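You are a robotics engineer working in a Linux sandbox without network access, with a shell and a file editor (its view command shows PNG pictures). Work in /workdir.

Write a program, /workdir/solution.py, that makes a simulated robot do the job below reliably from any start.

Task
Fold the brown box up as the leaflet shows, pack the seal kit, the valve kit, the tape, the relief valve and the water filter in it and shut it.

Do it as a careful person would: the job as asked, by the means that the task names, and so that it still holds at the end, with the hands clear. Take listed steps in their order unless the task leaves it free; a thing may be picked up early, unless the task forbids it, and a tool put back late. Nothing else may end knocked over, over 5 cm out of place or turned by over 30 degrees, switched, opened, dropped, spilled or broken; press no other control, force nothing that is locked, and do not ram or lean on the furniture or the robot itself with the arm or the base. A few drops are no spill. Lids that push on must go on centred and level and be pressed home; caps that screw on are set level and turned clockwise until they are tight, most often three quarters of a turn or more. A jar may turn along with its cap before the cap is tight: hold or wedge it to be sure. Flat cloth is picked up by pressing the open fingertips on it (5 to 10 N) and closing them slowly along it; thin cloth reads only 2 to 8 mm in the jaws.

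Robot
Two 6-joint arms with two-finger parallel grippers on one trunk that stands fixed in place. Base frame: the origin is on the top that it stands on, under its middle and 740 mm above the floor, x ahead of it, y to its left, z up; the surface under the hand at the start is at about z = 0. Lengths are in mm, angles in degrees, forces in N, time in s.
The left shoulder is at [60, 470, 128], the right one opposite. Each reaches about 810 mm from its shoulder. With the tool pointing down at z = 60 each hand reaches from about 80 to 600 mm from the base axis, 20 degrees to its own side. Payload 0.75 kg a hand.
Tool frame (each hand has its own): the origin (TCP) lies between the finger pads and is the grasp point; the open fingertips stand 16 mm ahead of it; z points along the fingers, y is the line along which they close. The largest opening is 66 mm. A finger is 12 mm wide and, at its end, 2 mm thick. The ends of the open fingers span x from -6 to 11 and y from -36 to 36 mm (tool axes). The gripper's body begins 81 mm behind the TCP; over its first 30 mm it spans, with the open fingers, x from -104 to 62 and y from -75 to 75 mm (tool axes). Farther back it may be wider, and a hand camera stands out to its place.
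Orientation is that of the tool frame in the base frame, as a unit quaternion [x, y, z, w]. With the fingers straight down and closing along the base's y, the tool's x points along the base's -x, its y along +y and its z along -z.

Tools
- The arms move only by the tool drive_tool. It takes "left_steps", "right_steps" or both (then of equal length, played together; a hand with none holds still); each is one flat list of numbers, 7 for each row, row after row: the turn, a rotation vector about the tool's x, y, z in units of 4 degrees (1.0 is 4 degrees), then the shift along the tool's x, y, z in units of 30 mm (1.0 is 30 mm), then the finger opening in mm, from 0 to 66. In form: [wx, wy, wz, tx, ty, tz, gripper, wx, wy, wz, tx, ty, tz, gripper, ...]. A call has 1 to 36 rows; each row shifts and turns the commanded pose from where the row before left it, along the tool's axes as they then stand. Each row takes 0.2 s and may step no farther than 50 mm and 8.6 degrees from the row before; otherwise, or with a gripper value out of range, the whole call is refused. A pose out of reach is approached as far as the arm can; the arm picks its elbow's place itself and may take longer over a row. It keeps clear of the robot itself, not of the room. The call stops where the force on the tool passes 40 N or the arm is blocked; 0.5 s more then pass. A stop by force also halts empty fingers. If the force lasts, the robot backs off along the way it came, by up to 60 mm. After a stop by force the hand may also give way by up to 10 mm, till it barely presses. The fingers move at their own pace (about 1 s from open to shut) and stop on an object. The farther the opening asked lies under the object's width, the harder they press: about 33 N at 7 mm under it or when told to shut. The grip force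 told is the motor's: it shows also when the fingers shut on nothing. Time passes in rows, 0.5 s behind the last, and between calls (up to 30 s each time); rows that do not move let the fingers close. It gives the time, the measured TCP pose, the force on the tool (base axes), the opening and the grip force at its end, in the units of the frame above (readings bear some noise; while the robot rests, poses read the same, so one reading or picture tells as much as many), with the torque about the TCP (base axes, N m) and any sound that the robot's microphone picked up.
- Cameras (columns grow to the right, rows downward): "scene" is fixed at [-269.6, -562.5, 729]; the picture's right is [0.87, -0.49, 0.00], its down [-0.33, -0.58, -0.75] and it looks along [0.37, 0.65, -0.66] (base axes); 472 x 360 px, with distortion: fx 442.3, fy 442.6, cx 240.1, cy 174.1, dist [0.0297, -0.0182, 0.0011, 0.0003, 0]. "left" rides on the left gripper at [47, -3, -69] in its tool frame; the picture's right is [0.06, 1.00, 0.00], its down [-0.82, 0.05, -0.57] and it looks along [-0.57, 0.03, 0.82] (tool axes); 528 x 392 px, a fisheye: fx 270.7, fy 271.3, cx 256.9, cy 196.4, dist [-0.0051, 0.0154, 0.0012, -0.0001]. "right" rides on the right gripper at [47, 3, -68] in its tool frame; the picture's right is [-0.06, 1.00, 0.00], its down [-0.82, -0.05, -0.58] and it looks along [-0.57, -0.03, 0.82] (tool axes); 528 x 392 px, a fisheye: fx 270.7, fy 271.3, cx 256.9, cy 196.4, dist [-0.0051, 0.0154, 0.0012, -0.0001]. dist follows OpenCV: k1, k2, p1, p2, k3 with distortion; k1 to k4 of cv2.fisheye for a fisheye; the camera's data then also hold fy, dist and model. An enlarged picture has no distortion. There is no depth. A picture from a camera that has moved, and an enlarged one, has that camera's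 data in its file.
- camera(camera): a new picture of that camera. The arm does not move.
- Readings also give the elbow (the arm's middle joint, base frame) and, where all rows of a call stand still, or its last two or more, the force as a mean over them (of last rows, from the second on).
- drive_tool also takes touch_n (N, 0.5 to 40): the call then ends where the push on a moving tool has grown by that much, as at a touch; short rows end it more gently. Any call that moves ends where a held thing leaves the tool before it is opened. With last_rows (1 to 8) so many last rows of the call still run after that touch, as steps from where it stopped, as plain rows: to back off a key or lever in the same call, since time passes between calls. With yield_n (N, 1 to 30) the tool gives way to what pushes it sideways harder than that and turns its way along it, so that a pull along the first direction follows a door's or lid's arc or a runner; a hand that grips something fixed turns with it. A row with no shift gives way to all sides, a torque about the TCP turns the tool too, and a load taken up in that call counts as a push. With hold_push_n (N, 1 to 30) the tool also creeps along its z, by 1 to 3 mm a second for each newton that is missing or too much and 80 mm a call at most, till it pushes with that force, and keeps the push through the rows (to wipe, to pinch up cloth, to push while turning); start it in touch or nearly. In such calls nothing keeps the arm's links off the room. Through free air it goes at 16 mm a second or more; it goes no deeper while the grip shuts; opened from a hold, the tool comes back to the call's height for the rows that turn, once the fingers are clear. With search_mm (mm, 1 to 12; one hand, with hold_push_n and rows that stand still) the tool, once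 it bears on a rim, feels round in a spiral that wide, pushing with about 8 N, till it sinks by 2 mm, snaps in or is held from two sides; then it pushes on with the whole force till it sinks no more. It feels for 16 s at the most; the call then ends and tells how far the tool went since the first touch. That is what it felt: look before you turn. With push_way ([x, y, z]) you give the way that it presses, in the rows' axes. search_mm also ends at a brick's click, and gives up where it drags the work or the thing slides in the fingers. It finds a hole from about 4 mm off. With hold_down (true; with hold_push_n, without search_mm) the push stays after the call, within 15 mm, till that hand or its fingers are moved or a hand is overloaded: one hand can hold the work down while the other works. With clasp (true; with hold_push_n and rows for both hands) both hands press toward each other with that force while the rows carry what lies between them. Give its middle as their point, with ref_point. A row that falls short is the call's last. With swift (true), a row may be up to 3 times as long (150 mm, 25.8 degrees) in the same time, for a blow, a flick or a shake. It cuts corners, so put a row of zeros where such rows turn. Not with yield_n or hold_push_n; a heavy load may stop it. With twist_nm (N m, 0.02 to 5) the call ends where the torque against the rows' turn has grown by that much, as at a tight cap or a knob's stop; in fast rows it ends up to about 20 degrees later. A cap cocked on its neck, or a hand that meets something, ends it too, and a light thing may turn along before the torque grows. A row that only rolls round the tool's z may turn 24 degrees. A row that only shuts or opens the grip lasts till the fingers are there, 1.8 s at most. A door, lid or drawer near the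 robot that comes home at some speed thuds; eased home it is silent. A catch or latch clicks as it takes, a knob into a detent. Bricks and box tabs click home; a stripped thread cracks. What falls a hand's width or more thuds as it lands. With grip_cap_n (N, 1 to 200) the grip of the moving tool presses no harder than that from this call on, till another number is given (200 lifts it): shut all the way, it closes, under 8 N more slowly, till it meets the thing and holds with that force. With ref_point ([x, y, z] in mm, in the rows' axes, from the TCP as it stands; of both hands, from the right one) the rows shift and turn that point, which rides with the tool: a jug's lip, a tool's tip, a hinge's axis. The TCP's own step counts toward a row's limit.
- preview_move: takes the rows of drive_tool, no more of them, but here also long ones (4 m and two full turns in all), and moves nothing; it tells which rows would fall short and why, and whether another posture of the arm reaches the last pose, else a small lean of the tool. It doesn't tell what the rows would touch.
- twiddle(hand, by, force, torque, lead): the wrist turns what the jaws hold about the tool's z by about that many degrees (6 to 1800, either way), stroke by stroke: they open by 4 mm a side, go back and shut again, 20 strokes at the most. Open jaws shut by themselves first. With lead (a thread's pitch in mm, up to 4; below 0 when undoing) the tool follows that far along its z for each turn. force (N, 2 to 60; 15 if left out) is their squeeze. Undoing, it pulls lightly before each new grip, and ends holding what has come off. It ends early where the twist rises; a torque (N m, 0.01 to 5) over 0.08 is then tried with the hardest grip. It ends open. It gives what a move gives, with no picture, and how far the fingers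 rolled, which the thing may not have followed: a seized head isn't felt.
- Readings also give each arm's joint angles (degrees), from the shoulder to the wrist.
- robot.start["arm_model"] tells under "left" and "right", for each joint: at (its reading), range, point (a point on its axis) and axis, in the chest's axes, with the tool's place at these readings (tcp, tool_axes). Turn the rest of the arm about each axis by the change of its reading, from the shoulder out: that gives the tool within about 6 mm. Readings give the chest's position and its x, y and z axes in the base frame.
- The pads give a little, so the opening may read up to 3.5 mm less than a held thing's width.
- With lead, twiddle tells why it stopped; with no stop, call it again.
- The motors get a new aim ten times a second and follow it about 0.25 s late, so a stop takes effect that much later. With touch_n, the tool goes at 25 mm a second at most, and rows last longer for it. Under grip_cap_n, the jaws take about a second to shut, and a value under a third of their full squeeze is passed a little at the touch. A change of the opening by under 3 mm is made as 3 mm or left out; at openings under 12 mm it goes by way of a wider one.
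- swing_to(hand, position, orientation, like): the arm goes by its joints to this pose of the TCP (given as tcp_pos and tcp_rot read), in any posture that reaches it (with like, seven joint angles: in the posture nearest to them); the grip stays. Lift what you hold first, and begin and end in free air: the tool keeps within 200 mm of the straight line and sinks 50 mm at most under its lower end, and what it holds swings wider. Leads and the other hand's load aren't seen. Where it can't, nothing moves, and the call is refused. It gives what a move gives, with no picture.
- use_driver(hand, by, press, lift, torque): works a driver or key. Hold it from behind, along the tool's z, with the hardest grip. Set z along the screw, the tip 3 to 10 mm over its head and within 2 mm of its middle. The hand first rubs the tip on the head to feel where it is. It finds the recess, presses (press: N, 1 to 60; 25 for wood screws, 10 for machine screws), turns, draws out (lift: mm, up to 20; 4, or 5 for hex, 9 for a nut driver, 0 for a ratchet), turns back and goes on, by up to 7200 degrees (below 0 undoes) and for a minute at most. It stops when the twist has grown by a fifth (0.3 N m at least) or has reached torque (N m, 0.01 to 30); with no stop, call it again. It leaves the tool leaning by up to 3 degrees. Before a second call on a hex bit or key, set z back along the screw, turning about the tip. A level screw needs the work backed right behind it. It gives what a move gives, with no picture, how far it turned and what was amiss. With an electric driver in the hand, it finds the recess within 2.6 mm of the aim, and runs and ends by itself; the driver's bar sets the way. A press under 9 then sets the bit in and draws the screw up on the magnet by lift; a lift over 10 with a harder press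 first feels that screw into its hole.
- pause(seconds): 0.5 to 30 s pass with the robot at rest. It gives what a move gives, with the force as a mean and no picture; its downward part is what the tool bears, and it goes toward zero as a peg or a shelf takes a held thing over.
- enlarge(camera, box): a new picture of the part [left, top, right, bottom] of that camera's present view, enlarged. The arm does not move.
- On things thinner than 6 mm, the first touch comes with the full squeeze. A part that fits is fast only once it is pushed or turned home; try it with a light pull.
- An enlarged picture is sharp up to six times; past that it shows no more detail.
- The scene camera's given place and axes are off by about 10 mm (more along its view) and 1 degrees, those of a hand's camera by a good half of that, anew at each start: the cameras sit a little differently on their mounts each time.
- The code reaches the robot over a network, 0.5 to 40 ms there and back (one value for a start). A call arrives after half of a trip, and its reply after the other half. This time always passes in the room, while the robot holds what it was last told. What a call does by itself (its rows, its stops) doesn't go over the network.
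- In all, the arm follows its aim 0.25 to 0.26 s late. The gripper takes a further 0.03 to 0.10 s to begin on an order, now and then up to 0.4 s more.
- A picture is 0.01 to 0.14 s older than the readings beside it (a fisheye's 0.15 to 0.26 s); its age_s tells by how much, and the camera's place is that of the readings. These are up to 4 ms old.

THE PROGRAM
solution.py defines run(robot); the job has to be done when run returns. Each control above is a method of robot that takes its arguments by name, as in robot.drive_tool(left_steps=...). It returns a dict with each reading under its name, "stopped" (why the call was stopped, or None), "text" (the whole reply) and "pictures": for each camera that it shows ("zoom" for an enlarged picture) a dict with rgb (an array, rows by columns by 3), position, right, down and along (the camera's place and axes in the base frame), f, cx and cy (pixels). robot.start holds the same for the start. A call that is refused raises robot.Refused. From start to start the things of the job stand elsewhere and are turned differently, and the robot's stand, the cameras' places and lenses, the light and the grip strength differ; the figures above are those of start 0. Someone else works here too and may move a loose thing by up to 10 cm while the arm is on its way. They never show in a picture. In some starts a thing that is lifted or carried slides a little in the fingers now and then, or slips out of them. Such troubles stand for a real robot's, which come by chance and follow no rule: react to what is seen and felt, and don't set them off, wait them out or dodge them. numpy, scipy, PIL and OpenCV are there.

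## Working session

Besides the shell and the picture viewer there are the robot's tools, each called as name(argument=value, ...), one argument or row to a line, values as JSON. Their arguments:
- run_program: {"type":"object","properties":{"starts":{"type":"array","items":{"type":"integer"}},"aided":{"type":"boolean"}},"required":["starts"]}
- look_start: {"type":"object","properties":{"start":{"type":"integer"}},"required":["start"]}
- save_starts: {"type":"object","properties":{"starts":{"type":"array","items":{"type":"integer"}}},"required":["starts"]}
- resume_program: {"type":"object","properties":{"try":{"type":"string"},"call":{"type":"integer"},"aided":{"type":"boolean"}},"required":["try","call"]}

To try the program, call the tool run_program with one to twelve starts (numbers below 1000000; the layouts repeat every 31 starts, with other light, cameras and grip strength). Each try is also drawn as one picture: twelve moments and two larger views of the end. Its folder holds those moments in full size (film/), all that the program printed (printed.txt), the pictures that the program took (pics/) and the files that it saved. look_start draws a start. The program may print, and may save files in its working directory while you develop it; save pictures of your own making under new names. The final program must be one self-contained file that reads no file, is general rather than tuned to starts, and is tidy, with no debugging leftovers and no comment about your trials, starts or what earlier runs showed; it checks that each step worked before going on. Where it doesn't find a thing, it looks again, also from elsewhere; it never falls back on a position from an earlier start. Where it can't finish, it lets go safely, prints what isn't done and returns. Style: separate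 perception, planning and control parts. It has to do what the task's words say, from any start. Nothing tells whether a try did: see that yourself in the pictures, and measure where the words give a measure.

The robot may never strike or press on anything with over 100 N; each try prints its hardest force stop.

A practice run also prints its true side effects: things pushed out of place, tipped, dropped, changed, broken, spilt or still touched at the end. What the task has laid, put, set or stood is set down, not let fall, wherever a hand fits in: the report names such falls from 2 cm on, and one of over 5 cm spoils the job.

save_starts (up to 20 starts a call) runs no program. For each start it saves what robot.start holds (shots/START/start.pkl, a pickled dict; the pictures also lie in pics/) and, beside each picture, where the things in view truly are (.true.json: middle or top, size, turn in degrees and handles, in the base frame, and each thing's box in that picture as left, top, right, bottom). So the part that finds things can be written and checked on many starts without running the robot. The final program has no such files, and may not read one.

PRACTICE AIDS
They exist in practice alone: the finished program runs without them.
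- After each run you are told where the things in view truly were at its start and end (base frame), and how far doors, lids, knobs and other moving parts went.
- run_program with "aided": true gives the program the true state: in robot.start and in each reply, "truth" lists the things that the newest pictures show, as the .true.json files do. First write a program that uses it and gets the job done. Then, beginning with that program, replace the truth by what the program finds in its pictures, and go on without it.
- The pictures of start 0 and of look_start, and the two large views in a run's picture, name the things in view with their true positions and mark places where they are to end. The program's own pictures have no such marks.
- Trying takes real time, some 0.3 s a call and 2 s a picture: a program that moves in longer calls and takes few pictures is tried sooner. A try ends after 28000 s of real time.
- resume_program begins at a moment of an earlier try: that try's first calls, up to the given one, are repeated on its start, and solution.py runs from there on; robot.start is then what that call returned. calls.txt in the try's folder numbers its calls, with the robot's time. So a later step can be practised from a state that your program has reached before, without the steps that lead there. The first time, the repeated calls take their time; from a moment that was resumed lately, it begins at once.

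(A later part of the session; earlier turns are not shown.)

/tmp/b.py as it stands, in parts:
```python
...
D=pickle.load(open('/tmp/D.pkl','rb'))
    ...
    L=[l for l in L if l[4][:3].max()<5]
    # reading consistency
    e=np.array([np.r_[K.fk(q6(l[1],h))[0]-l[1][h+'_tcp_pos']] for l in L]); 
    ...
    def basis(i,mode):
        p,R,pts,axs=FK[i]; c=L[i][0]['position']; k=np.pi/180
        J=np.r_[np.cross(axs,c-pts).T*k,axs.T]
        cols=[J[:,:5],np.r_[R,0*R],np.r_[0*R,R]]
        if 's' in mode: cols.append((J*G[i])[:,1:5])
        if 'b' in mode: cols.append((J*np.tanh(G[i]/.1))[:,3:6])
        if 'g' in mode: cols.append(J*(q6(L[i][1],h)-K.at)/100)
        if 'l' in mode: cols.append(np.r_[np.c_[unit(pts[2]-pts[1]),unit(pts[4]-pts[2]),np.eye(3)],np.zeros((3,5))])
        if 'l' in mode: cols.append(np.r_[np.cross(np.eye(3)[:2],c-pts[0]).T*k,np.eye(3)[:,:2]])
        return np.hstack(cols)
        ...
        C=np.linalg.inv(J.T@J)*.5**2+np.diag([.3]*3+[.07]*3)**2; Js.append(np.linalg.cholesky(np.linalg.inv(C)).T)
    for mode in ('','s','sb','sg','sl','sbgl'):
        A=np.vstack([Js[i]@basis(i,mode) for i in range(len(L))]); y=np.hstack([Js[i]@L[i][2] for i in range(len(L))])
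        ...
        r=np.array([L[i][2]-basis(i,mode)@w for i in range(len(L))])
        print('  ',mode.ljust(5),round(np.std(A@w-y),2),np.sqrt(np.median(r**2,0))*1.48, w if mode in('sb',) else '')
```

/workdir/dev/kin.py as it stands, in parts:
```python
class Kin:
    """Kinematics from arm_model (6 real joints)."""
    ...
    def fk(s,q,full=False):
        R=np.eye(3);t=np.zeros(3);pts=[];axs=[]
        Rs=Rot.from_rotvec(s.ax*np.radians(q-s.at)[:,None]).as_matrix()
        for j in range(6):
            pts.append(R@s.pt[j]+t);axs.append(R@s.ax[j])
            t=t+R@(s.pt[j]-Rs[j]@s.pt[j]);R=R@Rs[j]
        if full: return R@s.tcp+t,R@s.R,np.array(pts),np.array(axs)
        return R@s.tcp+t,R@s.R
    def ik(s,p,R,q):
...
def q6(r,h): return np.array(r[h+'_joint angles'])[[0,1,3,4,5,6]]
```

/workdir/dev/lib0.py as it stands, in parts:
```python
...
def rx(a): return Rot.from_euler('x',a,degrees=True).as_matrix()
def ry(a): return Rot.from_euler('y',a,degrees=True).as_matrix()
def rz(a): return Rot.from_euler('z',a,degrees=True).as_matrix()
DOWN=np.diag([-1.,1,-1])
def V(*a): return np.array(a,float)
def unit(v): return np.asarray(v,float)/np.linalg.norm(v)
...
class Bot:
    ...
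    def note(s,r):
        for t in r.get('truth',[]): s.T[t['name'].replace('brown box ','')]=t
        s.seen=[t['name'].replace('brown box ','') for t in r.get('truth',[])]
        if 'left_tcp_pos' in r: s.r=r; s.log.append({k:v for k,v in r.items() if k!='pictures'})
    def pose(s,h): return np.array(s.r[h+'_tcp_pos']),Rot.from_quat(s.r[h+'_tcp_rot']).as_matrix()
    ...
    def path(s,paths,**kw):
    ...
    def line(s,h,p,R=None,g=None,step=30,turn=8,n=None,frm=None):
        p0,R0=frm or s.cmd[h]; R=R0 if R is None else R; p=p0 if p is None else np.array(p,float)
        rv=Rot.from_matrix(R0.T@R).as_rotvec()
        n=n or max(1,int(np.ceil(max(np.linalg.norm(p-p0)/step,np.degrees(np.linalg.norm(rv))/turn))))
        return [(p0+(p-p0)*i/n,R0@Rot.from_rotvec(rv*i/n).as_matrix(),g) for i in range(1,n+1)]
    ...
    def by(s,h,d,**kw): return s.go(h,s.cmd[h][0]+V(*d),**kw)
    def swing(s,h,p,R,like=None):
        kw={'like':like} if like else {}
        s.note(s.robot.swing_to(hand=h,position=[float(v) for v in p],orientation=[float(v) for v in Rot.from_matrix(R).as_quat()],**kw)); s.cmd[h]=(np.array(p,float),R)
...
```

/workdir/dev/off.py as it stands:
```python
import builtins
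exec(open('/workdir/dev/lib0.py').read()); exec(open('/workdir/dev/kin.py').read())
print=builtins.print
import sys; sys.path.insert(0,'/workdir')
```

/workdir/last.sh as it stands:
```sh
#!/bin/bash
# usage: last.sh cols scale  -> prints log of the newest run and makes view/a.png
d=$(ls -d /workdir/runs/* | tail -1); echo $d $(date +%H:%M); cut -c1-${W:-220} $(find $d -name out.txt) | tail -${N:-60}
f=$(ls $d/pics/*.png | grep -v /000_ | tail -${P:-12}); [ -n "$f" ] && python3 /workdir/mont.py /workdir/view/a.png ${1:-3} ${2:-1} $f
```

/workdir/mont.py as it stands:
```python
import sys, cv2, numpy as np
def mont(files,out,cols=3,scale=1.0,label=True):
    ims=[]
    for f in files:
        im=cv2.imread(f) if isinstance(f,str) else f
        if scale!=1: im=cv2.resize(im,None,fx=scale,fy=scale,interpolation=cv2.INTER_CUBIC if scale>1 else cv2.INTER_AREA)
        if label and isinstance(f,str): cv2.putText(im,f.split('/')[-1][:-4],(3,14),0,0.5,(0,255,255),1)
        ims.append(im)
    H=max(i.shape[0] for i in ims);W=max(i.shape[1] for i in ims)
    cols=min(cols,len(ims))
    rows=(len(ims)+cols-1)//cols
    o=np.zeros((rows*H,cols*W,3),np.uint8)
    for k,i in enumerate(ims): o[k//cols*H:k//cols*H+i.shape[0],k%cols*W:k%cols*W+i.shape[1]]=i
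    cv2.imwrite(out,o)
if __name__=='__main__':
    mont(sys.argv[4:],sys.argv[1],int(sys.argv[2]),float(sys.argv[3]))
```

```bash
cd /workdir; python3 - <<'EOF'
s=open('/tmp/b.py').read()
s=s.replace("    # reading consistency","    if not L: continue")
s=s.replace("        if 'l' in mode: cols.append(np.r_[np.c_[unit(pts[2]-pts[1]),unit(pts[4]-pts[2]),np.eye(3)],np.zeros((3,5))])","        if 't' in mode: cols.append(np.eye(6)[:,:3])\n        if 'k' in mode: cols.append(np.r_[np.c_[unit(pts[2]-pts[1]),unit(pts[4]-pts[2])],np.zeros((3,2))])")
s=s.replace("('','s','sb','sg','sl','sbgl')","('t','k','l','ts','tsb','tk','tl','tg')").replace("mode in('sb',)","mode in('t','ts','tk','tsb')")
s+="""
from mont import mont
mont([D[k][3][0]['rgb'][...,::-1] for k in D],'view/a.png',4,.8)
"""
open('/tmp/b.py','w').write(s)
EOF
python3 /tmp/b.py
```

```text
007_start2 left 20 fk-read [-0.04 -0.05 -0.01] [0.23 0.14 0.24] cam [ 46.29  -3.13 -68.22] [0.34 0.4  0.36]
   t     1.03 [0.68 0.68 0.55 0.15 0.17 0.06] [ 1.59  0.33 -0.43 -4.55  0.29  0.58  0.42  2.61 -0.32  0.03  0.76  1.05 -1.7   0.65]
   k     1.16 [0.76 0.56 0.73 0.13 0.16 0.06] 
   l     1.15 [0.83 1.01 0.69 0.12 0.16 0.07] 
   ts    1.02 [0.61 0.68 0.55 0.12 0.17 0.04] [ 1.59  0.37 -0.49 -4.54  0.24  0.43  0.4   3.15 -0.31  0.05  0.76 -0.    0.01  0.13  0.14  1.05 -1.47  1.29]
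   tsb   1.01 [0.6  0.7  0.57 0.11 0.15 0.05] [ 1.58  0.38 -0.53 -4.54  0.25  0.38  0.4   3.21 -0.31  0.06  0.77 -0.    0.02  0.15 -0.11 -0.01  0.06  0.02  0.95 -1.45  1.29]
   tk    0.99 [0.61 0.69 0.5  0.14 0.17 0.06] [ 1.58  0.4  -0.48 -4.55  0.25  0.79  0.46  2.05 -0.31  0.04  0.77  1.31 -2.66  1.5  -1.41 -0.36]
   tl    0.96 [0.72 0.67 0.63 0.11 0.16 0.06] 
   tg    0.99 [0.58 0.58 0.53 0.14 0.16 0.08] 
007_start2 right 21 fk-read [-0.04 -0.09 -0.01] [0.17 0.22 0.24] cam [ 46.8    2.41 -67.81] [0.34 0.26 0.17]
   t     0.89 [0.61 0.75 0.31 0.07 0.16 0.06] [ 0.39  0.44 -0.06 -1.57  0.92  2.89 -1.19 -4.02  0.23 -0.18  1.9   2.5   1.19  1.29]
   k     1.26 [1.12 1.07 0.52 0.09 0.17 0.09] 
   l     1.22 [1.14 1.02 0.52 0.09 0.16 0.12] 
   ts    0.82 [0.66 0.66 0.24 0.07 0.11 0.07] [ 0.38  0.18 -0.5  -1.56  0.89  2.86 -1.2  -4.03  0.24 -0.16  1.89  0.02  0.14  0.05 -0.17  2.69  1.56  1.11]
   tsb   0.81 [0.68 0.67 0.26 0.07 0.1  0.05] [ 0.39  0.15 -0.45 -1.56  0.9   2.82 -1.19 -3.99  0.23 -0.16  1.88  0.03  0.13 -0.04 -0.13  0.03 -0.    0.09  2.77  1.59  1.09]
   tk    0.82 [0.59 0.75 0.36 0.08 0.17 0.06] [ 0.38  0.49 -0.11 -1.57  0.92  3.1  -1.23 -4.7   0.22 -0.18  1.88  2.92  2.09  1.48 -1.2  -1.08]
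   tl    0.65 [0.82 0.62 0.35 0.08 0.11 0.05] 
   tg    0.79 [0.55 0.67 0.35 0.08 0.13 0.05] 
007_start16 left 22 fk-read [-0.04 -0.01 -0.15] [0.29 0.2  0.34] cam [ 46.82  -3.41 -68.12] [0.68 0.49 0.45]
   t     0.76 [0.29 0.31 0.38 0.04 0.1  0.05] [ 0.41  0.11  0.07 -1.31  1.66 -1.09 -0.36 -0.96 -0.34  0.04  1.81  7.42 -0.67  0.41]
   k     1.94 [1.67 1.06 0.55 0.2  0.34 0.11] 
   l     1.89 [1.19 0.92 0.41 0.19 0.2  0.11] 
   ts    0.75 [0.3  0.24 0.35 0.05 0.07 0.05] [ 0.41  0.2   0.18 -1.32  1.68 -1.03 -0.4  -1.15 -0.35  0.03  1.81 -0.   -0.04 -0.1   0.05  7.35 -0.54  0.33]
   tsb   0.73 [0.25 0.28 0.35 0.04 0.07 0.05] [ 0.41  0.14  0.22 -1.32  1.71 -1.06 -0.4  -1.16 -0.34  0.03  1.82 -0.   -0.05 -0.14 -0.09  0.02  0.04  0.06  7.38 -0.61  0.04]
   tk    0.72 [0.35 0.3  0.33 0.04 0.1  0.05] [ 0.41  0.1   0.09 -1.32  1.64 -1.   -0.33 -1.36 -0.33  0.04  1.81  7.82 -1.75  0.59 -0.81 -0.63]
   tl    0.76 [0.29 0.31 0.39 0.04 0.08 0.05] 
   tg    0.74 [0.33 0.26 0.33 0.05 0.09 0.06] 
```

View /workdir/view/a.png

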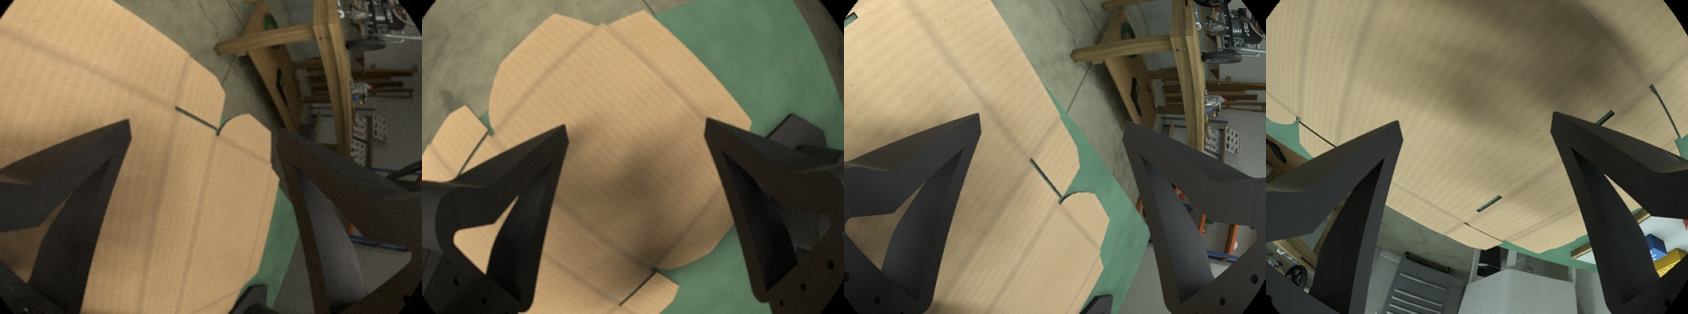

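```bash
cd /workdir
python3 - <<'EOF'
s=open('dev/lib0.py').read()
s=s.replace("s.log.append({k:v for k,v in r.items() if k!='pictures'})","s.log.append({k:v for k,v in r.items() if k!='pictures'}|{'cmd':dict(s.cmd)})")
open('dev/lib0.py','w').write(s)
EOF
cat > dev/e.py <<'EOF'
def exp(b):
    rng=np.random.default_rng(1)
    Ks={h:Kin(b.robot.start['arm_model'][h]) for h in ('left','right')}
    b.path({h:b.line(h,V(280,sy*300,380),rz(-sy*45)@DOWN) for h,sy in (('left',1),('right',-1))})
    for n in range(45):
        P={}
        for h,sy in (('left',1),('right',-1)):
            K=Ks[h]
            while True:
                if n%3==0:
                    az=-sy*rng.uniform(0,35); d=rng.uniform(220,600)
                    p=V(60,sy*470,rng.uniform(300,380))+rz(az)@V(d,0,0)
                    R=rz(az)@ry(rng.uniform(-55,15))@rx(rng.uniform(-30,30))@rz(rng.uniform(-60,60))@DOWN
                else:
                    p=b.cmd[h][0]+rng.normal(size=3)*(15 if n%3==1 else 4); R=b.cmd[h][1]
                q=q6(b.r,h); ok=True
                for w in b.line(h,p,R):
                    q2,e=K.ik(w[0],w[1],q)
                    if e>.1 or np.abs(q2-q).max()>25 or q2[2]<25: ok=False;break
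                    q=q2
                if ok: break
            P[h]=(p,R)
        m=max(2,*[len(b.line(h,*P[h])) for h in P])
        b.path({h:b.line(h,*P[h],n=m) for h in P})
        if n%9==0:
            for s in (.5,.5,1,2,4): b.note(b.robot.pause(seconds=s))
EOF
cat dev/lib0.py dev/kin.py dev/e.py > solution.py
```

```text
(no output)
```

run_program(
  starts=[2,11],
  aided=true,
)

```text
start 2: the program ran to its end; ended at 124 s after 71 calls; force stops 0; side effects: none; picture: runs/008_start2/film.png
truly, at the start (base frame, mm): brown box middle [186.0, -96.0, 2.0], turned -165.0 degrees; seal kit middle [210.0, 186.0, 22.0], turned 177.0 degrees; brown box inside top [186.0, -98.0, 3.0], turned -165.0 degrees; valve kit middle [212.0, 286.0, 22.0], turned -178.0 degrees; tape middle [110.0, 189.0, 21.0], turned 89.0 degrees; relief valve middle [107.0, 289.0, 23.0], turned 89.0 degrees; water filter middle [21.0, 241.0, 23.0], turned 179.0 degrees; brown box lid flap middle [265.0, -395.0, 2.0], turned to 0.0 degrees (shut 90.0, open 0.0); brown box left lid wing middle [359.0, -272.0, 2.0], turned to 0.0 degrees (shut 90.0, open 0.0); brown box lid middle [240.0, -300.0, 2.0], turned to -0.0 degrees (shut 90.0, open 0.0); brown box right lid wing middle [123.0, -335.0, 2.0], turned to 0.0 degrees (shut 90.0, open 0.0); brown box left back ear middle [342.0, -166.0, 2.0], turned to 0.0 degrees (shut 90.0, open 0.0); brown box back wall middle [214.0, -201.0, 2.0], turned to -0.0 degrees (shut 90.0, open 0.0); spares board middle [126.0, 239.0, 6.0], turned 89.0 degrees; brown box right back ear middle [85.0, -234.0, 2.0], turned to 0.0 degrees (shut 90.0, open 0.0)
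truly, at the end (base frame, mm): brown box middle [186.0, -96.0, 2.0], turned -165.0 degrees; seal kit middle [210.0, 186.0, 22.0], turned 177.0 degrees; brown box inside top [186.0, -98.0, 3.0], turned -165.0 degrees; valve kit middle [212.0, 286.0, 22.0], turned -178.0 degrees; tape middle [110.0, 189.0, 21.0], turned 89.0 degrees; relief valve middle [107.0, 289.0, 23.0], turned 89.0 degrees; water filter middle [21.0, 241.0, 23.0], turned 179.0 degrees; brown box left lid wing middle [359.0, -272.0, 2.0], turned to 0.0 degrees (shut 90.0, open 0.0); spares board middle [126.0, 239.0, 6.0], turned 89.0 degrees; brown box lid flap middle [265.0, -395.0, 2.0], turned to 0.0 degrees (shut 90.0, open 0.0)
truly, parts that move: brown box lid flap turns from 90 (shut) to 0 (open) degrees: 0 at the start, 0 to 0 on the way, 0 at the end; brown box left lid wing turns from 90 (shut) to 0 (open) degrees: 0 at the start, 0 to 0 on the way, 0 at the end; brown box lid turns from 90 (shut) to 0 (open) degrees: -0 at the start, -0 to -0 on the way, -0 at the end; brown box right lid wing turns from 90 (shut) to 0 (open) degrees: 0 at the start, 0 to 0 on the way, 0 at the end; brown box left back ear turns from 90 (shut) to 0 (open) degrees: 0 at the start, 0 to 0 on the way, 0 at the end; brown box back wall turns from 90 (shut) to 0 (open) degrees: -0 at the start, -0 to -0 on the way, -0 at the end; brown box right back ear turns from 90 (shut) to 0 (open) degrees: 0 at the start, 0 to 0 on the way, 0 at the end; brown box left side turns from 90 (shut) to 0 (open) degrees: 0 at the start, 0 to 0 on the way, 0 at the end

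start 11: the program ran to its end; ended at 123 s after 71 calls; force stops 0; side effects: none; picture: runs/008_start11/film.png
truly, at the start (base frame, mm): brown box middle [196.0, -95.0, 2.0], turned -165.0 degrees; seal kit middle [247.0, 211.0, 22.0], turned 177.0 degrees; brown box inside top [196.0, -96.0, 3.0], turned -165.0 degrees; valve kit middle [249.0, 310.0, 22.0], turned -178.0 degrees; tape middle [147.0, 212.0, 21.0], turned 89.0 degrees; relief valve middle [144.0, 312.0, 23.0], turned 89.0 degrees; water filter middle [58.0, 264.0, 23.0], turned 179.0 degrees; brown box lid flap middle [278.0, -393.0, 2.0], turned to 0.0 degrees (shut 90.0, open 0.0); brown box left lid wing middle [371.0, -269.0, 2.0], turned to 0.0 degrees (shut 90.0, open 0.0); spares board middle [163.0, 262.0, 6.0], turned 89.0 degrees; brown box lid middle [252.0, -298.0, 2.0], turned to -0.0 degrees (shut 90.0, open 0.0); brown box right lid wing middle [135.0, -334.0, 2.0], turned to 0.0 degrees (shut 90.0, open 0.0); brown box left back ear middle [353.0, -163.0, 2.0], turned to 0.0 degrees (shut 90.0, open 0.0); brown box back wall middle [225.0, -199.0, 2.0], turned to -0.0 degrees (shut 90.0, open 0.0); brown box left front ear middle [295.0, 45.0, 2.0], turned to -0.0 degrees (shut 90.0, open 0.0); brown box inner wall middle [151.0, 67.0, 2.0], turned to -0.0 degrees (shut 90.0, open 0.0)
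truly, at the end (base frame, mm): brown box middle [196.0, -95.0, 2.0], turned -165.0 degrees; seal kit middle [247.0, 211.0, 22.0], turned 177.0 degrees; brown box inside top [196.0, -96.0, 3.0], turned -165.0 degrees; valve kit middle [249.0, 310.0, 22.0], turned -178.0 degrees; tape middle [147.0, 212.0, 21.0], turned 89.0 degrees; relief valve middle [144.0, 312.0, 23.0], turned 89.0 degrees; water filter middle [58.0, 264.0, 23.0], turned 179.0 degrees; spares board middle [163.0, 262.0, 6.0], turned 89.0 degrees; brown box left lid wing middle [371.0, -269.0, 2.0], turned to 0.0 degrees (shut 90.0, open 0.0); brown box lid flap middle [278.0, -393.0, 2.0], turned to 0.0 degrees (shut 90.0, open 0.0)
truly, parts that move: brown box lid flap turns from 90 (shut) to 0 (open) degrees: 0 at the start, 0 to 0 on the way, 0 at the end; brown box left lid wing turns from 90 (shut) to 0 (open) degrees: 0 at the start, 0 to 0 on the way, 0 at the end; brown box lid turns from 90 (shut) to 0 (open) degrees: -0 at the start, -0 to -0 on the way, -0 at the end; brown box right lid wing turns from 90 (shut) to 0 (open) degrees: 0 at the start, 0 to 0 on the way, 0 at the end; brown box left back ear turns from 90 (shut) to 0 (open) degrees: 0 at the start, 0 to 0 on the way, 0 at the end; brown box back wall turns from 90 (shut) to 0 (open) degrees: -0 at the start, -0 to -0 on the way, -0 at the end; brown box left front ear turns from 90 (shut) to 0 (open) degrees: -0 at the start, -0 to -0 on the way, -0 at the end; brown box inner wall turns from 90 (shut) to 0 (open) degrees: -0 at the start, -0 to -0 on the way, -0 at the end
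```

```bash
cd /workdir; cat runs/008*/out.txt | cut -c1-200; cat > /tmp/c.py <<'EOF'
exec(open('/workdir/dev/off.py').read())
np.set_printoptions(precision=2)
log,_=pickle.load(open('runs/008_start2/log.pkl','rb')); st=pickle.load(open('shots/2/start.pkl','rb'))
h='right';K=Kin(st['arm_model'][h]);qp=None
for r in log[1:24]:
    q=q6(r,h); qc,_=K.ik(*r['cmd'][h],q); p,R,pts,axs=K.fk(q,True)
    tau=np.cross(axs,p-pts)@r[h+'_wrist_force']/1000+axs@r[h+'_wrist_torque']
    print(r['time'],'d',np.round(qc-qp,0) if qp is not None and np.abs(qc-qp).max()>.1 else '','e',q-qc,'tau',tau[:5],int(np.hypot(*(p-pts[0])[:2])));qp=qc
EOF
python3 /tmp/c.py
```

```text
real 185
real 186
2.5 d  e [ 0.   -0.51  0.9  -0.59 -0.23  0.26] tau [-0.18  0.3   1.84 -0.07  1.  ] 275
5.5 d [-17.  32. -26. -25. -26.  27.] e [ 0.26  0.33 -0.46 -0.05  0.4  -0.64] tau [ 0.68 -1.4  -1.29 -0.01 -0.59] 519
6.5 d  e [ 0.26  0.33 -0.36 -0.05  0.2  -0.64] tau [ 0.57 -1.16 -1.95 -0.12 -1.53] 520
7.5 d  e [ 0.26  0.33 -0.36 -0.05  0.2  -0.54] tau [ 0.27 -1.05 -1.59 -0.18 -1.19] 520
9.1 d  e [ 0.26  0.33 -0.26 -0.15  0.1  -0.54] tau [-0.07 -0.95 -1.58 -0.25 -1.23] 520
11.6 d  e [ 0.26  0.33 -0.26 -0.15  0.1  -0.54] tau [ 0.31 -0.6  -1.11 -0.09 -0.91] 520
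16.1 d  e [ 0.26  0.33 -0.16 -0.15  0.1  -0.54] tau [ 1.01 -0.56 -0.94  0.21 -0.72] 520
17.2 d [  2.   4. -10.  -1.   6.  -1.] e [ 0.    0.18 -0.34 -0.21  0.35 -0.1 ] tau [-0.92  1.86  3.09  0.29  2.91] 519
18.2 d [ 0. -0.  0. -0.  0.  0.] e [-0.08  0.61 -0.91 -0.25  0.52 -0.27] tau [ 0.14 -1.01 -1.28 -0.09 -1.01] 519
20.8 d [-16. -25.  41.  49.  -3. -40.] e [ 0.36  0.45 -0.11 -0.52 -0.35  0.32] tau [-0.14 -0.28 -2.22  0.33 -1.64] 397
21.7 d [ 0. -0.  1. -0. -1. -1.] e [ 0.31  0.36 -0.31 -0.36  0.04  0.35] tau [-0.84 -0.21 -2.36  0.07 -1.69] 397
22.6 d [ 1. -1.  1. -0. -1.  0.] e [-0.21  0.62 -0.32 -0.29  0.04  0.1 ] tau [-1.38  0.52 -1.98 -0.28 -1.78] 396
25.4 d [ -1.  17. -25. -36. -13.   5.] e [ 0.25 -0.21  0.71  0.24  0.3  -0.27] tau [-0.13  1.54  3.07  0.25  2.29] 531
26.4 d [ 2. -3. 11. -1. -7.  4.] e [-0.16  1.36 -0.74  0.16  0.54 -0.42] tau [ 0.6  -0.09 -2.59 -0.09 -2.25] 533
27.3 d [-0.  0. -1.  0.  1. -1.] e [ 0.2   0.89 -0.02 -0.17  0.3   0.17] tau [0.64 1.71 2.03 0.47 0.95] 533
29.0 d [ -3. -19.  10.  12.  27.   3.] e [ 0.51  0.82 -0.53 -0.26 -0.34 -0.06] tau [ 0.33 -0.27 -2.13  0.03 -1.56] 367
30.0 d  e [ 0.41  0.62 -0.23 -0.26 -0.14 -0.06] tau [ 0.23 -0.23 -2.15  0.02 -1.62] 366
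31.1 d  e [ 0.41  0.62 -0.23 -0.26 -0.14 -0.06] tau [-0.33 -0.37 -2.01 -0.29 -1.45] 366
32.6 d  e [ 0.41  0.63 -0.14 -0.25 -0.14 -0.06] tau [ 0.53 -0.2  -1.88  0.15 -1.43] 365
35.1 d  e [ 0.41  0.53 -0.14 -0.15 -0.14 -0.06] tau [ 0.32 -0.52 -1.86  0.05 -1.19] 365
39.6 d  e [ 0.41  0.52 -0.03 -0.16 -0.14  0.04] tau [ 0.28  0.14 -1.24  0.05 -1.11] 365
40.5 d [ 6.  2.  1. -1. -2.  6.] e [-0.08 -0.55  0.13 -0.1  -0.08 -0.07] tau [-0.01 -1.13 -1.11 -0.04 -0.15] 375
41.5 d [-0. -0. -0.  0.  0. -0.] e [ 0.08 -0.23  0.16 -0.12 -0.22  0.1 ] tau [-0.   -0.71 -0.66  0.   -0.2 ] 374
```

```bash
cd /workdir; cat > /tmp/c.py <<'EOF'
exec(open('/workdir/dev/off.py').read())
np.set_printoptions(precision=2)
def grav(K,q):
    p,R,pts,axs=K.fk(q,True)
    ms=[(0.8,pts[1]*.3+pts[2]*.7,1),(0.35,pts[2]*.5+pts[3]*.5,2),(0.4,pts[3]*.5+pts[4]*.5,3),(0.15,pts[4]*.6+pts[5]*.4,4),(0.85,pts[5]+R@V(-20,0,0),5)]
    return np.array([sum(axs[j]@np.cross((c-pts[j])/1000,[0,0,-9.81*m]) for m,c,k in ms if k>=j) for j in range(6)])
img=np.full((4*220,6*300,3),255,np.uint8);row=0
for s in (2,11):
  log,_=pickle.load(open(f'runs/008_start{s}/log.pkl','rb')); st=pickle.load(open(f'shots/{s}/start.pkl','rb'))
  for h in ('left','right'):
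    K=Kin(st['arm_model'][h]);qp=None;E=[];Dq=[];G=[]
    for r0,r in zip(log[1:],log[2:]):
        q=q6(r,h); qc,_=K.ik(*r['cmd'][h],q)
        (p0,R0),(p1,R1)=r0['cmd'][h],r['cmd'][h]
        if np.allclose(p0,p1): continue
        n=round((r['time']-r0['time']-.5)/.2)
        qb,_=K.ik(p1+(p0-p1)/n,R1@Rot.from_rotvec(Rot.from_matrix(R1.T@R0).as_rotvec()/n).as_matrix(),qc)
        E.append(q-qc);Dq.append(qc-qb);G.append(grav(K,q))
    E,Dq,G=map(np.array,(E,Dq,G));o=[]
    for j in range(6):
        m=np.abs(Dq[:,j])>.6
        A=np.c_[np.sign(Dq[m,j]),Dq[m,j],G[m,j],np.ones(m.sum())]; w=np.linalg.lstsq(A,E[m,j],rcond=None)[0]; o.append(f'{w}±{np.std(A@w-E[m,j]):.2f}')
        cv2.line(img,(j*300,row*220+110),(j*300+290,row*220+110),(0,0,0));cv2.line(img,(j*300+150,row*220+10),(j*300+150,row*220+210),(0,0,0))
        for d,e,g in zip(Dq[:,j],E[:,j],G[:,j]):
            t=(g-G[:,j].min())/(np.ptp(G[:,j])+1e-6); cv2.circle(img,(int(j*300+150+np.clip(d,-7,7)*20),int(row*220+110-e*55)),3,(255*(1-t),0,255*t),-1)
    print(s,h,' '.join(o[:3]),'\n      ',' '.join(o[3:]));row+=1
cv2.imwrite('view/a.png',img)
EOF
python3 /tmp/c.py
```

```text
2 left [-0.25  0.09  0.    0.23]±0.30 [-0.65  0.04  0.2  -0.67]±0.30 [-0.61  0.02  1.58 -7.33]±0.45 
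       [-0.02 -0.03 -0.18 -0.17]±0.25 [-0.17 -0.   -0.39  0.63]±0.34 [-0.29 -0.    2.    0.13]±0.39
2 right [-0.28  0.02  0.    0.35]±0.49 [-0.49  0.01  0.13 -0.53]±0.24 [-0.48  0.03  0.44 -1.85]±0.40 
       [-0.23 -0.04 -0.73 -0.21]±0.22 [-0.07 -0.08  0.37  0.02]±0.25 [-0.52  0.02 -2.81  0.07]±0.23
11 left [-0.31  0.02  0.    0.09]±0.26 [-0.49 -0.    0.15 -0.44]±0.13 [-0.61  0.01  1.08 -4.96]±0.28 
       [-0.24 -0.01 -0.19 -0.01]±0.34 [-0.1  -0.   -0.44  0.45]±0.19 [-0.33 -0.01  2.29  0.03]±0.36
11 right [-0.33  0.09  0.    0.37]±0.52 [-0.43 -0.03  0.14 -0.6 ]±0.21 [-0.48 -0.01  0.01  0.18]±0.36 
       [-0.22 -0.04 -0.85 -0.26]±0.27 [-0.18 -0.02  0.34  0.14]±0.28 [-0.49  0.04 -4.66  0.18]±0.32
```

View /workdir/view/a.png

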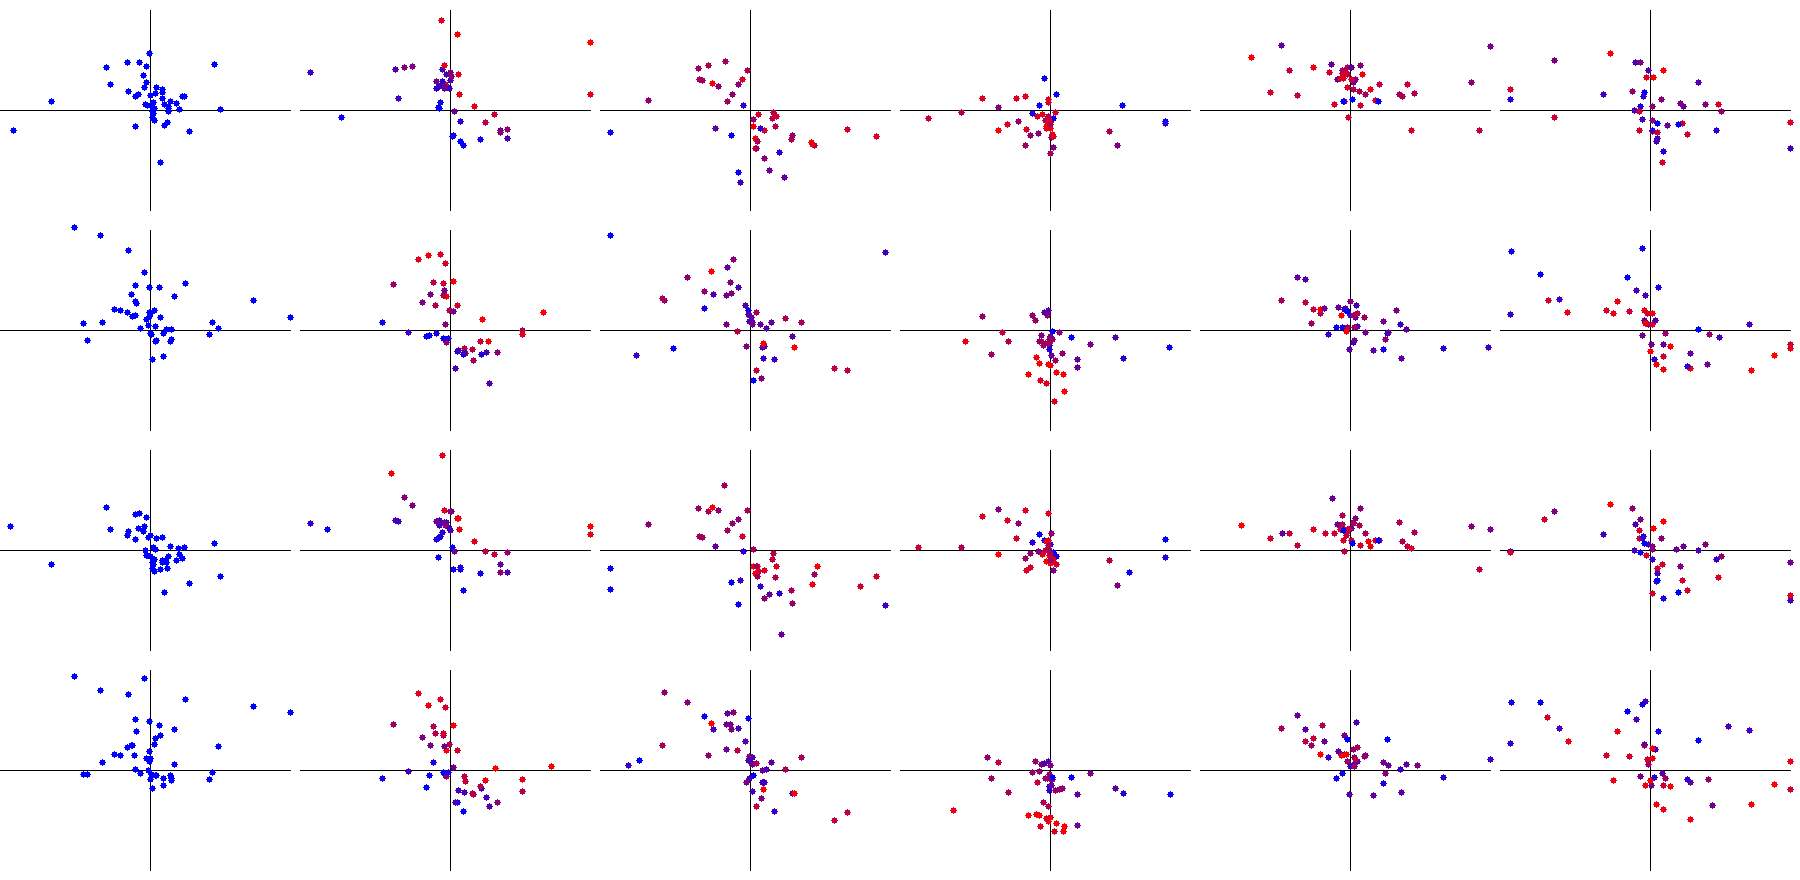

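```bash
cd /workdir; cat > /tmp/d.py <<'EOF'
exec(open('/tmp/c.py').read().split('img=')[0])
from scipy.optimize import least_squares
for s in (2,11):
  log,_=pickle.load(open(f'runs/008_start{s}/log.pkl','rb')); st=pickle.load(open(f'shots/{s}/start.pkl','rb'))
  for h in ('left','right'):
    K=Kin(st['arm_model'][h]); seq=[];drift=np.zeros(3);q=q6(log[0],h);P0=log[0][h+'_tcp_pos'];M=[]
    log[0]['cmd']={h:(np.array(P0),Rot.from_quat(log[0][h+'_tcp_rot']).as_matrix())}
    for r0,r in zip(log,log[1:]):
        (p0,R0),(p1,R1)=r0['cmd'][h],r['cmd'][h]
        if np.allclose(p0,p1): continue
        rv=Rot.from_matrix(R0.T@R1).as_rotvec()
        n=max(2,*[int(np.ceil(max(np.linalg.norm(r['cmd'][g][0]-r0['cmd'][g][0])/30,np.degrees(Rot.from_matrix(r['cmd'][g][1].T@r0['cmd'][g][1]).magnitude())/8))) for g in r0['cmd']])
        for i in range(1,n+1):
            q,_=K.ik(p0+(p1-p0)*i/n,R0@Rot.from_rotvec(rv*i/n).as_matrix(),q); seq.append(q)
        drift=drift+np.cross(R0@rv/n,p1-p0)
        p,R,pts,axs=K.fk(q,True); Ji=np.linalg.inv(np.r_[np.cross(axs,p-pts).T*np.pi/180,axs.T])
        M.append((len(seq)-1,q6(r,h)-q,Ji,p1-P0,drift,grav(K,q),r['time']-r0['time']-.5-.2*n))
    seq=np.array(seq)
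    def f(x):
        e=np.zeros(6);E=[e]
        for d in np.diff(seq,axis=0): e=np.clip(e-d,-np.abs(x[:6]),np.abs(x[:6]));E.append(e)
        return np.r_[np.concatenate([er-E[i]-x[6:12]*g-Ji@np.r_[x[12:15]+np.cross(np.radians(x[15:18]),dp)+x[18]*dr,x[15:18]] for i,er,Ji,dp,dr,g,_ in M]),x[6:12]*.3,x[12:15]*.02]
    r=least_squares(f,np.r_[[.4]*6,np.zeros(13)]); x=r.x
    print(s,h,'fric',x[:6],'sag',x[6:12],'\n   off',x[12:18],'comp',round(x[18],2),'res',r.fun[:-9].reshape(-1,6).std(0))
print(np.round([m[-1] for m in M],1))
print(np.array([np.linalg.solve(m[2],e) for m,e in zip(M,r.fun[:-9].reshape(-1,6))])[:24])
EOF
python3 /tmp/d.py
```

```text
2 left fric [0.25 0.56 0.59 0.19 0.19 0.33] sag [-0.    0.13  0.13  0.49  0.5   0.25] 
   off [ 0.12 -0.09  6.4  -0.04 -1.06  0.01] comp -0.01 res [0.18 0.26 0.33 0.23 0.21 0.24]
2 right fric [0.34 0.49 0.45 0.26 0.17 0.45] sag [-0.    0.12  0.13  0.29  0.16 -0.16] 
   off [ 1.38  0.2   5.07  0.03 -0.99  0.03] comp 0.0 res [0.18 0.26 0.27 0.17 0.19 0.21]
11 left fric [0.34 0.47 0.6  0.21 0.11 0.36] sag [0.   0.11 0.12 0.32 0.01 0.19] 
   off [ 0.09 -0.35  4.31 -0.17 -0.65  0.03] comp -0.01 res [0.15 0.18 0.2  0.17 0.17 0.22]
11 right fric [0.26 0.49 0.55 0.26 0.15 0.36] sag [-0.    0.14  0.09  0.4   0.65 -0.22] 
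   off [ 1.48  0.39  4.94  0.01 -1.17  0.06] comp 0.01 res [0.15 0.21 0.18 0.16 0.15 0.19]
[ 0.   0.1  0.  -0.   0.2  0.  -0.   0.1 -0.   0.1  0.  -0.  -0.   0.1 -0.   0.   0.1 -0.  -0.   0.1  0.1  0.   0.1  0.   0.   0.1  0.   0.   0.1  0.1 -0.   0.1  0.1  0.   0.1  0.  -0.   0.1  0.1
  0.   0.   0.1 -0.   0.   0.   0.1]
[[-0.65  1.31 -0.1  -0.06  0.22  0.26]
 [-0.37 -1.78  2.17  0.11 -0.07  0.02]
 [-0.65  0.17  2.58 -0.13 -0.3   0.36]
 [-0.18 -1.23  1.96 -0.11 -0.22  0.22]
 [ 0.21 -0.14  0.34  0.16  0.03 -0.32]
 [-0.1  -0.15  0.61  0.2  -0.17 -0.33]
 [-0.3   0.83 -0.44  0.16  0.08 -0.14]
 [-1.62 -1.92  2.7   0.21 -0.13 -0.49]
 [-0.27 -0.03 -0.88  0.02  0.26 -0.16]
 [-0.18 -0.34 -0.84 -0.03  0.21 -0.25]
 [ 1.51 -0.96  0.18  0.32 -0.02 -0.43]
 [-0.55 -0.51  0.34  0.07  0.04 -0.2 ]
 [-1.41 -0.68 -0.86  0.01  0.39 -0.31]
 [-0.07  0.01  0.77  0.13 -0.    0.06]
 [-0.12  0.01  0.45  0.04 -0.02 -0.03]
 [-0.04 -0.62  0.69 -0.01 -0.05 -0.15]
 [ 0.45  0.81  2.34  0.21 -0.22 -0.01]
 [ 0.93 -0.81 -0.87 -0.03  0.08 -0.15]
 [ 0.03 -1.08  0.65  0.03 -0.16 -0.25]
 [ 0.79  0.91  0.2  -0.15 -0.   -0.2 ]
 [-0.25 -0.45  0.84 -0.05 -0.14 -0.04]
 [-0.09  0.42  1.64  0.08 -0.25  0.07]
 [ 0.02  0.56  1.27  0.44 -0.15  0.03]
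 [-0.2   0.52 -0.42 -0.32  0.02 -0.04]]
```

```bash
cd /workdir; cat > dev/e.py <<'EOF'
def exp(b):
    h='left';K=Kin(b.robot.start['arm_model'][h]); np.set_printoptions(precision=2)
    def sh(tag):
        q=q6(b.r,h);qc,_=K.ik(*b.cmd[h],q); print(tag.ljust(9),np.round(b.pose(h)[0]-b.cmd[h][0],1),q-qc,V(*b.r[h+'_wrist_force']))
    def ps(t): b.note(b.robot.pause(seconds=t)); sh(' pause')
    b.swing(h,V(560,470,120),ry(-20)@DOWN); sh('swing'); ps(3)
    b.by(h,(0,0,0),g=0,n=5); sh('zero')
    for n in (2,15):
        b.by(h,(0,0,30),n=n); sh(f'up{n}'); ps(1)
        b.by(h,(0,0,-30),n=n); sh(f'down{n}'); ps(1)
    b.by(h,(0,0,0),n=10); sh('zero10')
    for i in range(5): b.by(h,(0,0,3)); sh('up3')
    for n in (2,15):
        b.by(h,(0,30,0),n=n); sh(f'y+{n}')
        b.by(h,(0,-30,0),n=n); sh(f'y-{n}')
        b.by(h,(30,0,0),n=n); sh(f'x+{n}')
        b.by(h,(-30,0,0),n=n); sh(f'x-{n}')
    b.by(h,(0,0,-70)); sh('down')
    b.by(h,(0,0,-70),step=5,touch_n=4); sh('touch'); print(b.pose(h)[0]); ps(2)
    b.by(h,(0,0,0)); sh('zero')
    b.by(h,(0,0,40),n=8); sh('up'); b.by(h,(0,0,-20),n=8); sh('down')
    b.by(h,(0,0,0),n=12,hold_push_n=6,hold_down=True); sh('hold'); print(b.pose(h)[0]); ps(2)
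    b.by('right',(0,0,10)); sh('other')
    b.by(h,(0,0,40),n=8); sh('up'); b.by(h,(0,0,-20),n=8); sh('down')
EOF
cat dev/lib0.py dev/kin.py dev/e.py > solution.py
```

```text
(no output)
```

run_program(
  starts=[21],
  aided=true,
)

```text
start 21: the program ran to its end; ended at 67 s after 36 calls; force stops 0; side effects: none; picture: runs/009_start21/film.png
truly, at the start (base frame, mm): brown box middle [84.0, 182.0, 2.0], turned -19.0 degrees; seal kit middle [27.0, -139.0, 22.0], turned -9.0 degrees; brown box inside top [85.0, 183.0, 3.0], turned -19.0 degrees; valve kit middle [15.0, -238.0, 22.0], turned -4.0 degrees; tape middle [127.0, -152.0, 21.0], turned -97.0 degrees; relief valve middle [119.0, -251.0, 23.0], turned -97.0 degrees; water filter middle [210.0, -212.0, 23.0], turned -7.0 degrees; brown box right lid wing middle [270.0, 345.0, 2.0], turned to 0.0 degrees (shut 90.0, open 0.0); brown box lid flap middle [185.0, 475.0, 2.0], turned to 0.0 degrees (shut 90.0, open 0.0); brown box lid middle [153.0, 382.0, 2.0], turned to 0.0 degrees (shut 90.0, open 0.0); brown box right back ear middle [245.0, 240.0, 2.0], turned to 0.0 degrees (shut 90.0, open 0.0); brown box back wall middle [119.0, 284.0, 2.0], turned to -0.0 degrees (shut 90.0, open 0.0); orange t-shirt middle [617.0, -284.0, 46.0], its own corners (two of the hem, then the upper outer ends) [[518.0, -241.0, 2.0], [550.0, -259.0, 1.0], [520.0, -323.0, 30.0], [520.0, -309.0, 4.0]], the middle of its top edge [675.0, -305.0, 79.0], 12% lying open; brown box left lid wing middle [38.0, 424.0, 2.0], turned to 0.0 degrees (shut 90.0, open 0.0); brown box right side middle [210.0, 138.0, 2.0], turned to 0.0 degrees (shut 90.0, open 0.0)
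truly, at the end (base frame, mm): brown box middle [84.0, 182.0, 2.0], turned -19.0 degrees; seal kit middle [27.0, -139.0, 22.0], turned -9.0 degrees; brown box inside top [85.0, 183.0, 3.0], turned -19.0 degrees; valve kit middle [15.0, -238.0, 22.0], turned -4.0 degrees; tape middle [127.0, -152.0, 21.0], turned -97.0 degrees; relief valve middle [119.0, -251.0, 23.0], turned -97.0 degrees; water filter middle [210.0, -212.0, 23.0], turned -7.0 degrees; brown box right lid wing middle [270.0, 345.0, 2.0], turned to 0.0 degrees (shut 90.0, open 0.0); brown box lid flap middle [185.0, 475.0, 2.0], turned to 0.0 degrees (shut 90.0, open 0.0); brown box right back ear middle [245.0, 240.0, 2.0], turned to 0.0 degrees (shut 90.0, open 0.0); orange t-shirt middle [617.0, -284.0, 46.0], its own corners (two of the hem, then the upper outer ends) [[518.0, -241.0, 2.0], [550.0, -259.0, 1.0], [520.0, -323.0, 30.0], [520.0, -309.0, 4.0]], the middle of its top edge [675.0, -305.0, 79.0], 12% lying open; brown box lid middle [153.0, 382.0, 2.0], turned to 0.0 degrees (shut 90.0, open 0.0)
truly, parts that move: brown box right lid wing turns from 90 (shut) to 0 (open) degrees: 0 at the start, 0 to 0 on the way, 0 at the end; brown box lid flap turns from 90 (shut) to 0 (open) degrees: 0 at the start, 0 to 0 on the way, 0 at the end; brown box lid turns from 90 (shut) to 0 (open) degrees: 0 at the start, 0 to 0 on the way, 0 at the end; brown box right back ear turns from 90 (shut) to 0 (open) degrees: 0 at the start, 0 to 0 on the way, 0 at the end; brown box back wall turns from 90 (shut) to 0 (open) degrees: -0 at the start, -0 to -0 on the way, -0 at the end; brown box left lid wing turns from 90 (shut) to 0 (open) degrees: 0 at the start, 0 to 0 on the way, 0 at the end; brown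 box right side turns from 90 (shut) to 0 (open) degrees: 0 at the start, 0 to 0 on the way, 0 at the end
```

```bash
cd /workdir; W=300 ./last.sh
```

```text
/workdir/runs/009_start21 08:52
swing     [ -6.6   2.6 -10.8] [-0.3   0.55  0.82 -0.1   0.68 -0.05] [-8.4  0.3 -1. ]
 pause    [ -5.7   2.4 -10.2] [-0.2   0.65  0.72 -0.1   0.58 -0.05] [-6.2  1.1 -0.7]
zero      [-4.1  2.4 -9.9] [-0.2   0.65  0.62 -0.2   0.18  0.05] [-4.2  0.4 -0.2]
up2       [ -4.8   2.2 -21.7] [-0.2   1.81  0.96 -0.1   0.17  0.05] [ 0.1  0.2 -5. ]
 pause    [ -4.4   2.1 -20.9] [-0.2   1.71  0.86 -0.1   0.27  0.05] [ 0.6  0.6 -3.9]
down2     [-1.5  2.3 -3.4] [-0.2   0.35 -0.09 -0.11  0.58  0.05] [ 1.  -0.1  2. ]
 pause    [-2.1  2.1 -4.6] [-0.2   0.35  0.12 -0.1   0.48  0.05] [1.7 1.1 3.1]
up15      [ -4.6   1.8 -21.6] [-0.2   1.81  0.86 -0.1   0.27  0.05] [-1.5  0.2 -4.8]
 pause    [ -4.2   1.5 -21.1] [-0.2   1.81  0.76 -0.1   0.27  0.05] [-1.   0.1 -3.6]
down15    [-0.8  1.8 -3.9] [-0.2   0.55 -0.28 -0.1   0.58  0.15] [0.9 0.3 3. ]
 pause    [-0.9  1.8 -4.3] [-0.1   0.55 -0.18 -0.1   0.58  0.15] [0.7 0.  2.5]
zero10    [-1.2  1.6 -5. ] [-0.1   0.65 -0.18 -0.1   0.58  0.15] [0.7 0.2 1.6]
up3       [-2.2  1.5 -8.6] [-0.1   0.81  0.16 -0.1   0.27  0.15] [0.1 1.3 0.8]
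up3       [ -3.9   1.5 -12.1] [-0.1   0.98  0.51 -0.1   0.35  0.15] [-2.9 -0.2 -0.6]
up3       [ -5.3   1.6 -15.4] [-0.1   1.14  0.87 -0.1   0.23  0.15] [-5.4  0.3 -3.5]
up3       [ -5.5   1.5 -17.6] [-0.1   1.29  1.04 -0.1   0.22  0.15] [-4.2  0.3 -3.1]
up3       [ -4.9   1.3 -18. ] [-0.1   1.44  0.91 -0.1   0.2   0.15] [-3.8  0.3 -2.6]
y+2       [ -5.5  -1.  -17. ] [ 0.08  1.15  1.   -0.15  0.15  0.32] [-4.2 -0.8 -2.5]
y-2       [ -3.9   1.8 -16.5] [-0.3   1.44  0.71  0.2   0.2  -0.35] [ 3.4  0.2 -1. ]
x+2       [ -6.2   2.  -11.8] [-0.3   0.21  1.57  0.2  -0.24 -0.35] [-9.1  1.  -2.1]
x-2       [ -0.4   2.  -15.8] [-0.2   1.84 -0.09  0.1   0.2  -0.35] [8.1 0.5 0.4]
y+15      [ -2.6  -2.7 -15.6] [ 0.38  1.35  0.6  -0.15  0.05  0.42] [ 1.8  0.5 -2.8]
y-15      [ -1.8   2.1 -15.4] [-0.3   1.54  0.31  0.1   0.1  -0.25] [7.1 0.3 0.2]
x+15      [ -4.4   2.1 -11.4] [-0.3   0.61  0.97  0.1  -0.04 -0.25] [-8.9  0.7 -2.4]
x-15      [ -0.9   1.9 -16.2] [-0.2   1.74  0.11  0.1   0.1  -0.15] [ 9.4  1.5 -0.3]
down      [-1.1  2.  -3.8] [-0.2   0.46 -0.07 -0.01  0.25 -0.04] [2.1 0.2 3.1]
  ! stopped in row 11 (left hand): the force on the tool changed by as much as was asked; the commanded pose now lies on the row's line, as far along as the tool got []
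touch     [0. 0. 0.] [-0.03 -0.01 -0.01 -0.12 -0.01  0.04] [-0.5 -0.1 -0.6]
[557.9 471.   17.5]
 pause    [-0.4 -0.2  0. ] [-0.03 -0.01  0.09 -0.02  0.09  0.04] [3.4 0.3 0.5]
zero      [-0.5 -0.2  0. ] [-0.03 -0.01  0.09 -0.02  0.09  0.04] [3.7 0.4 0.3]
up        [ -7.1   0.6 -11.1] [ 0.07  0.72  0.75 -0.39  0.6   0.21] [-1.1  0.2 -3.3]
down      [0.8 0.8 6.6] [ 0.07 -0.51 -0.5  -0.51  0.98  0.32] [1.1 0.3 2.5]
hold      [0. 0. 0.] [ 0.01 -0.04  0.04  0.06 -0.04 -0.03] [-10.9   0.4   7.6]
[561.1 471.7  17.5]
 pause    [0.4 0.  0.1] [ 0.01  0.06 -0.06  0.06 -0.04 -0.03] [-10.2   1.2   6.9]
other     [0.5 0.  0. ] [ 0.01  0.06 -0.06 -0.04 -0.04 -0.03] [-11.9   0.1   6.8]
up        [ -1.9  -0.2 -17.5] [ 0.01  1.81  0.42  0.02 -0.98  0.03] [-0.7  1.4 -3.9]
down      [ 6.2 -0.3  0.2] [ 0.01  0.62 -0.95  0.04 -0.52  0.1 ] [0.1 0.8 2.2]
real 91
```

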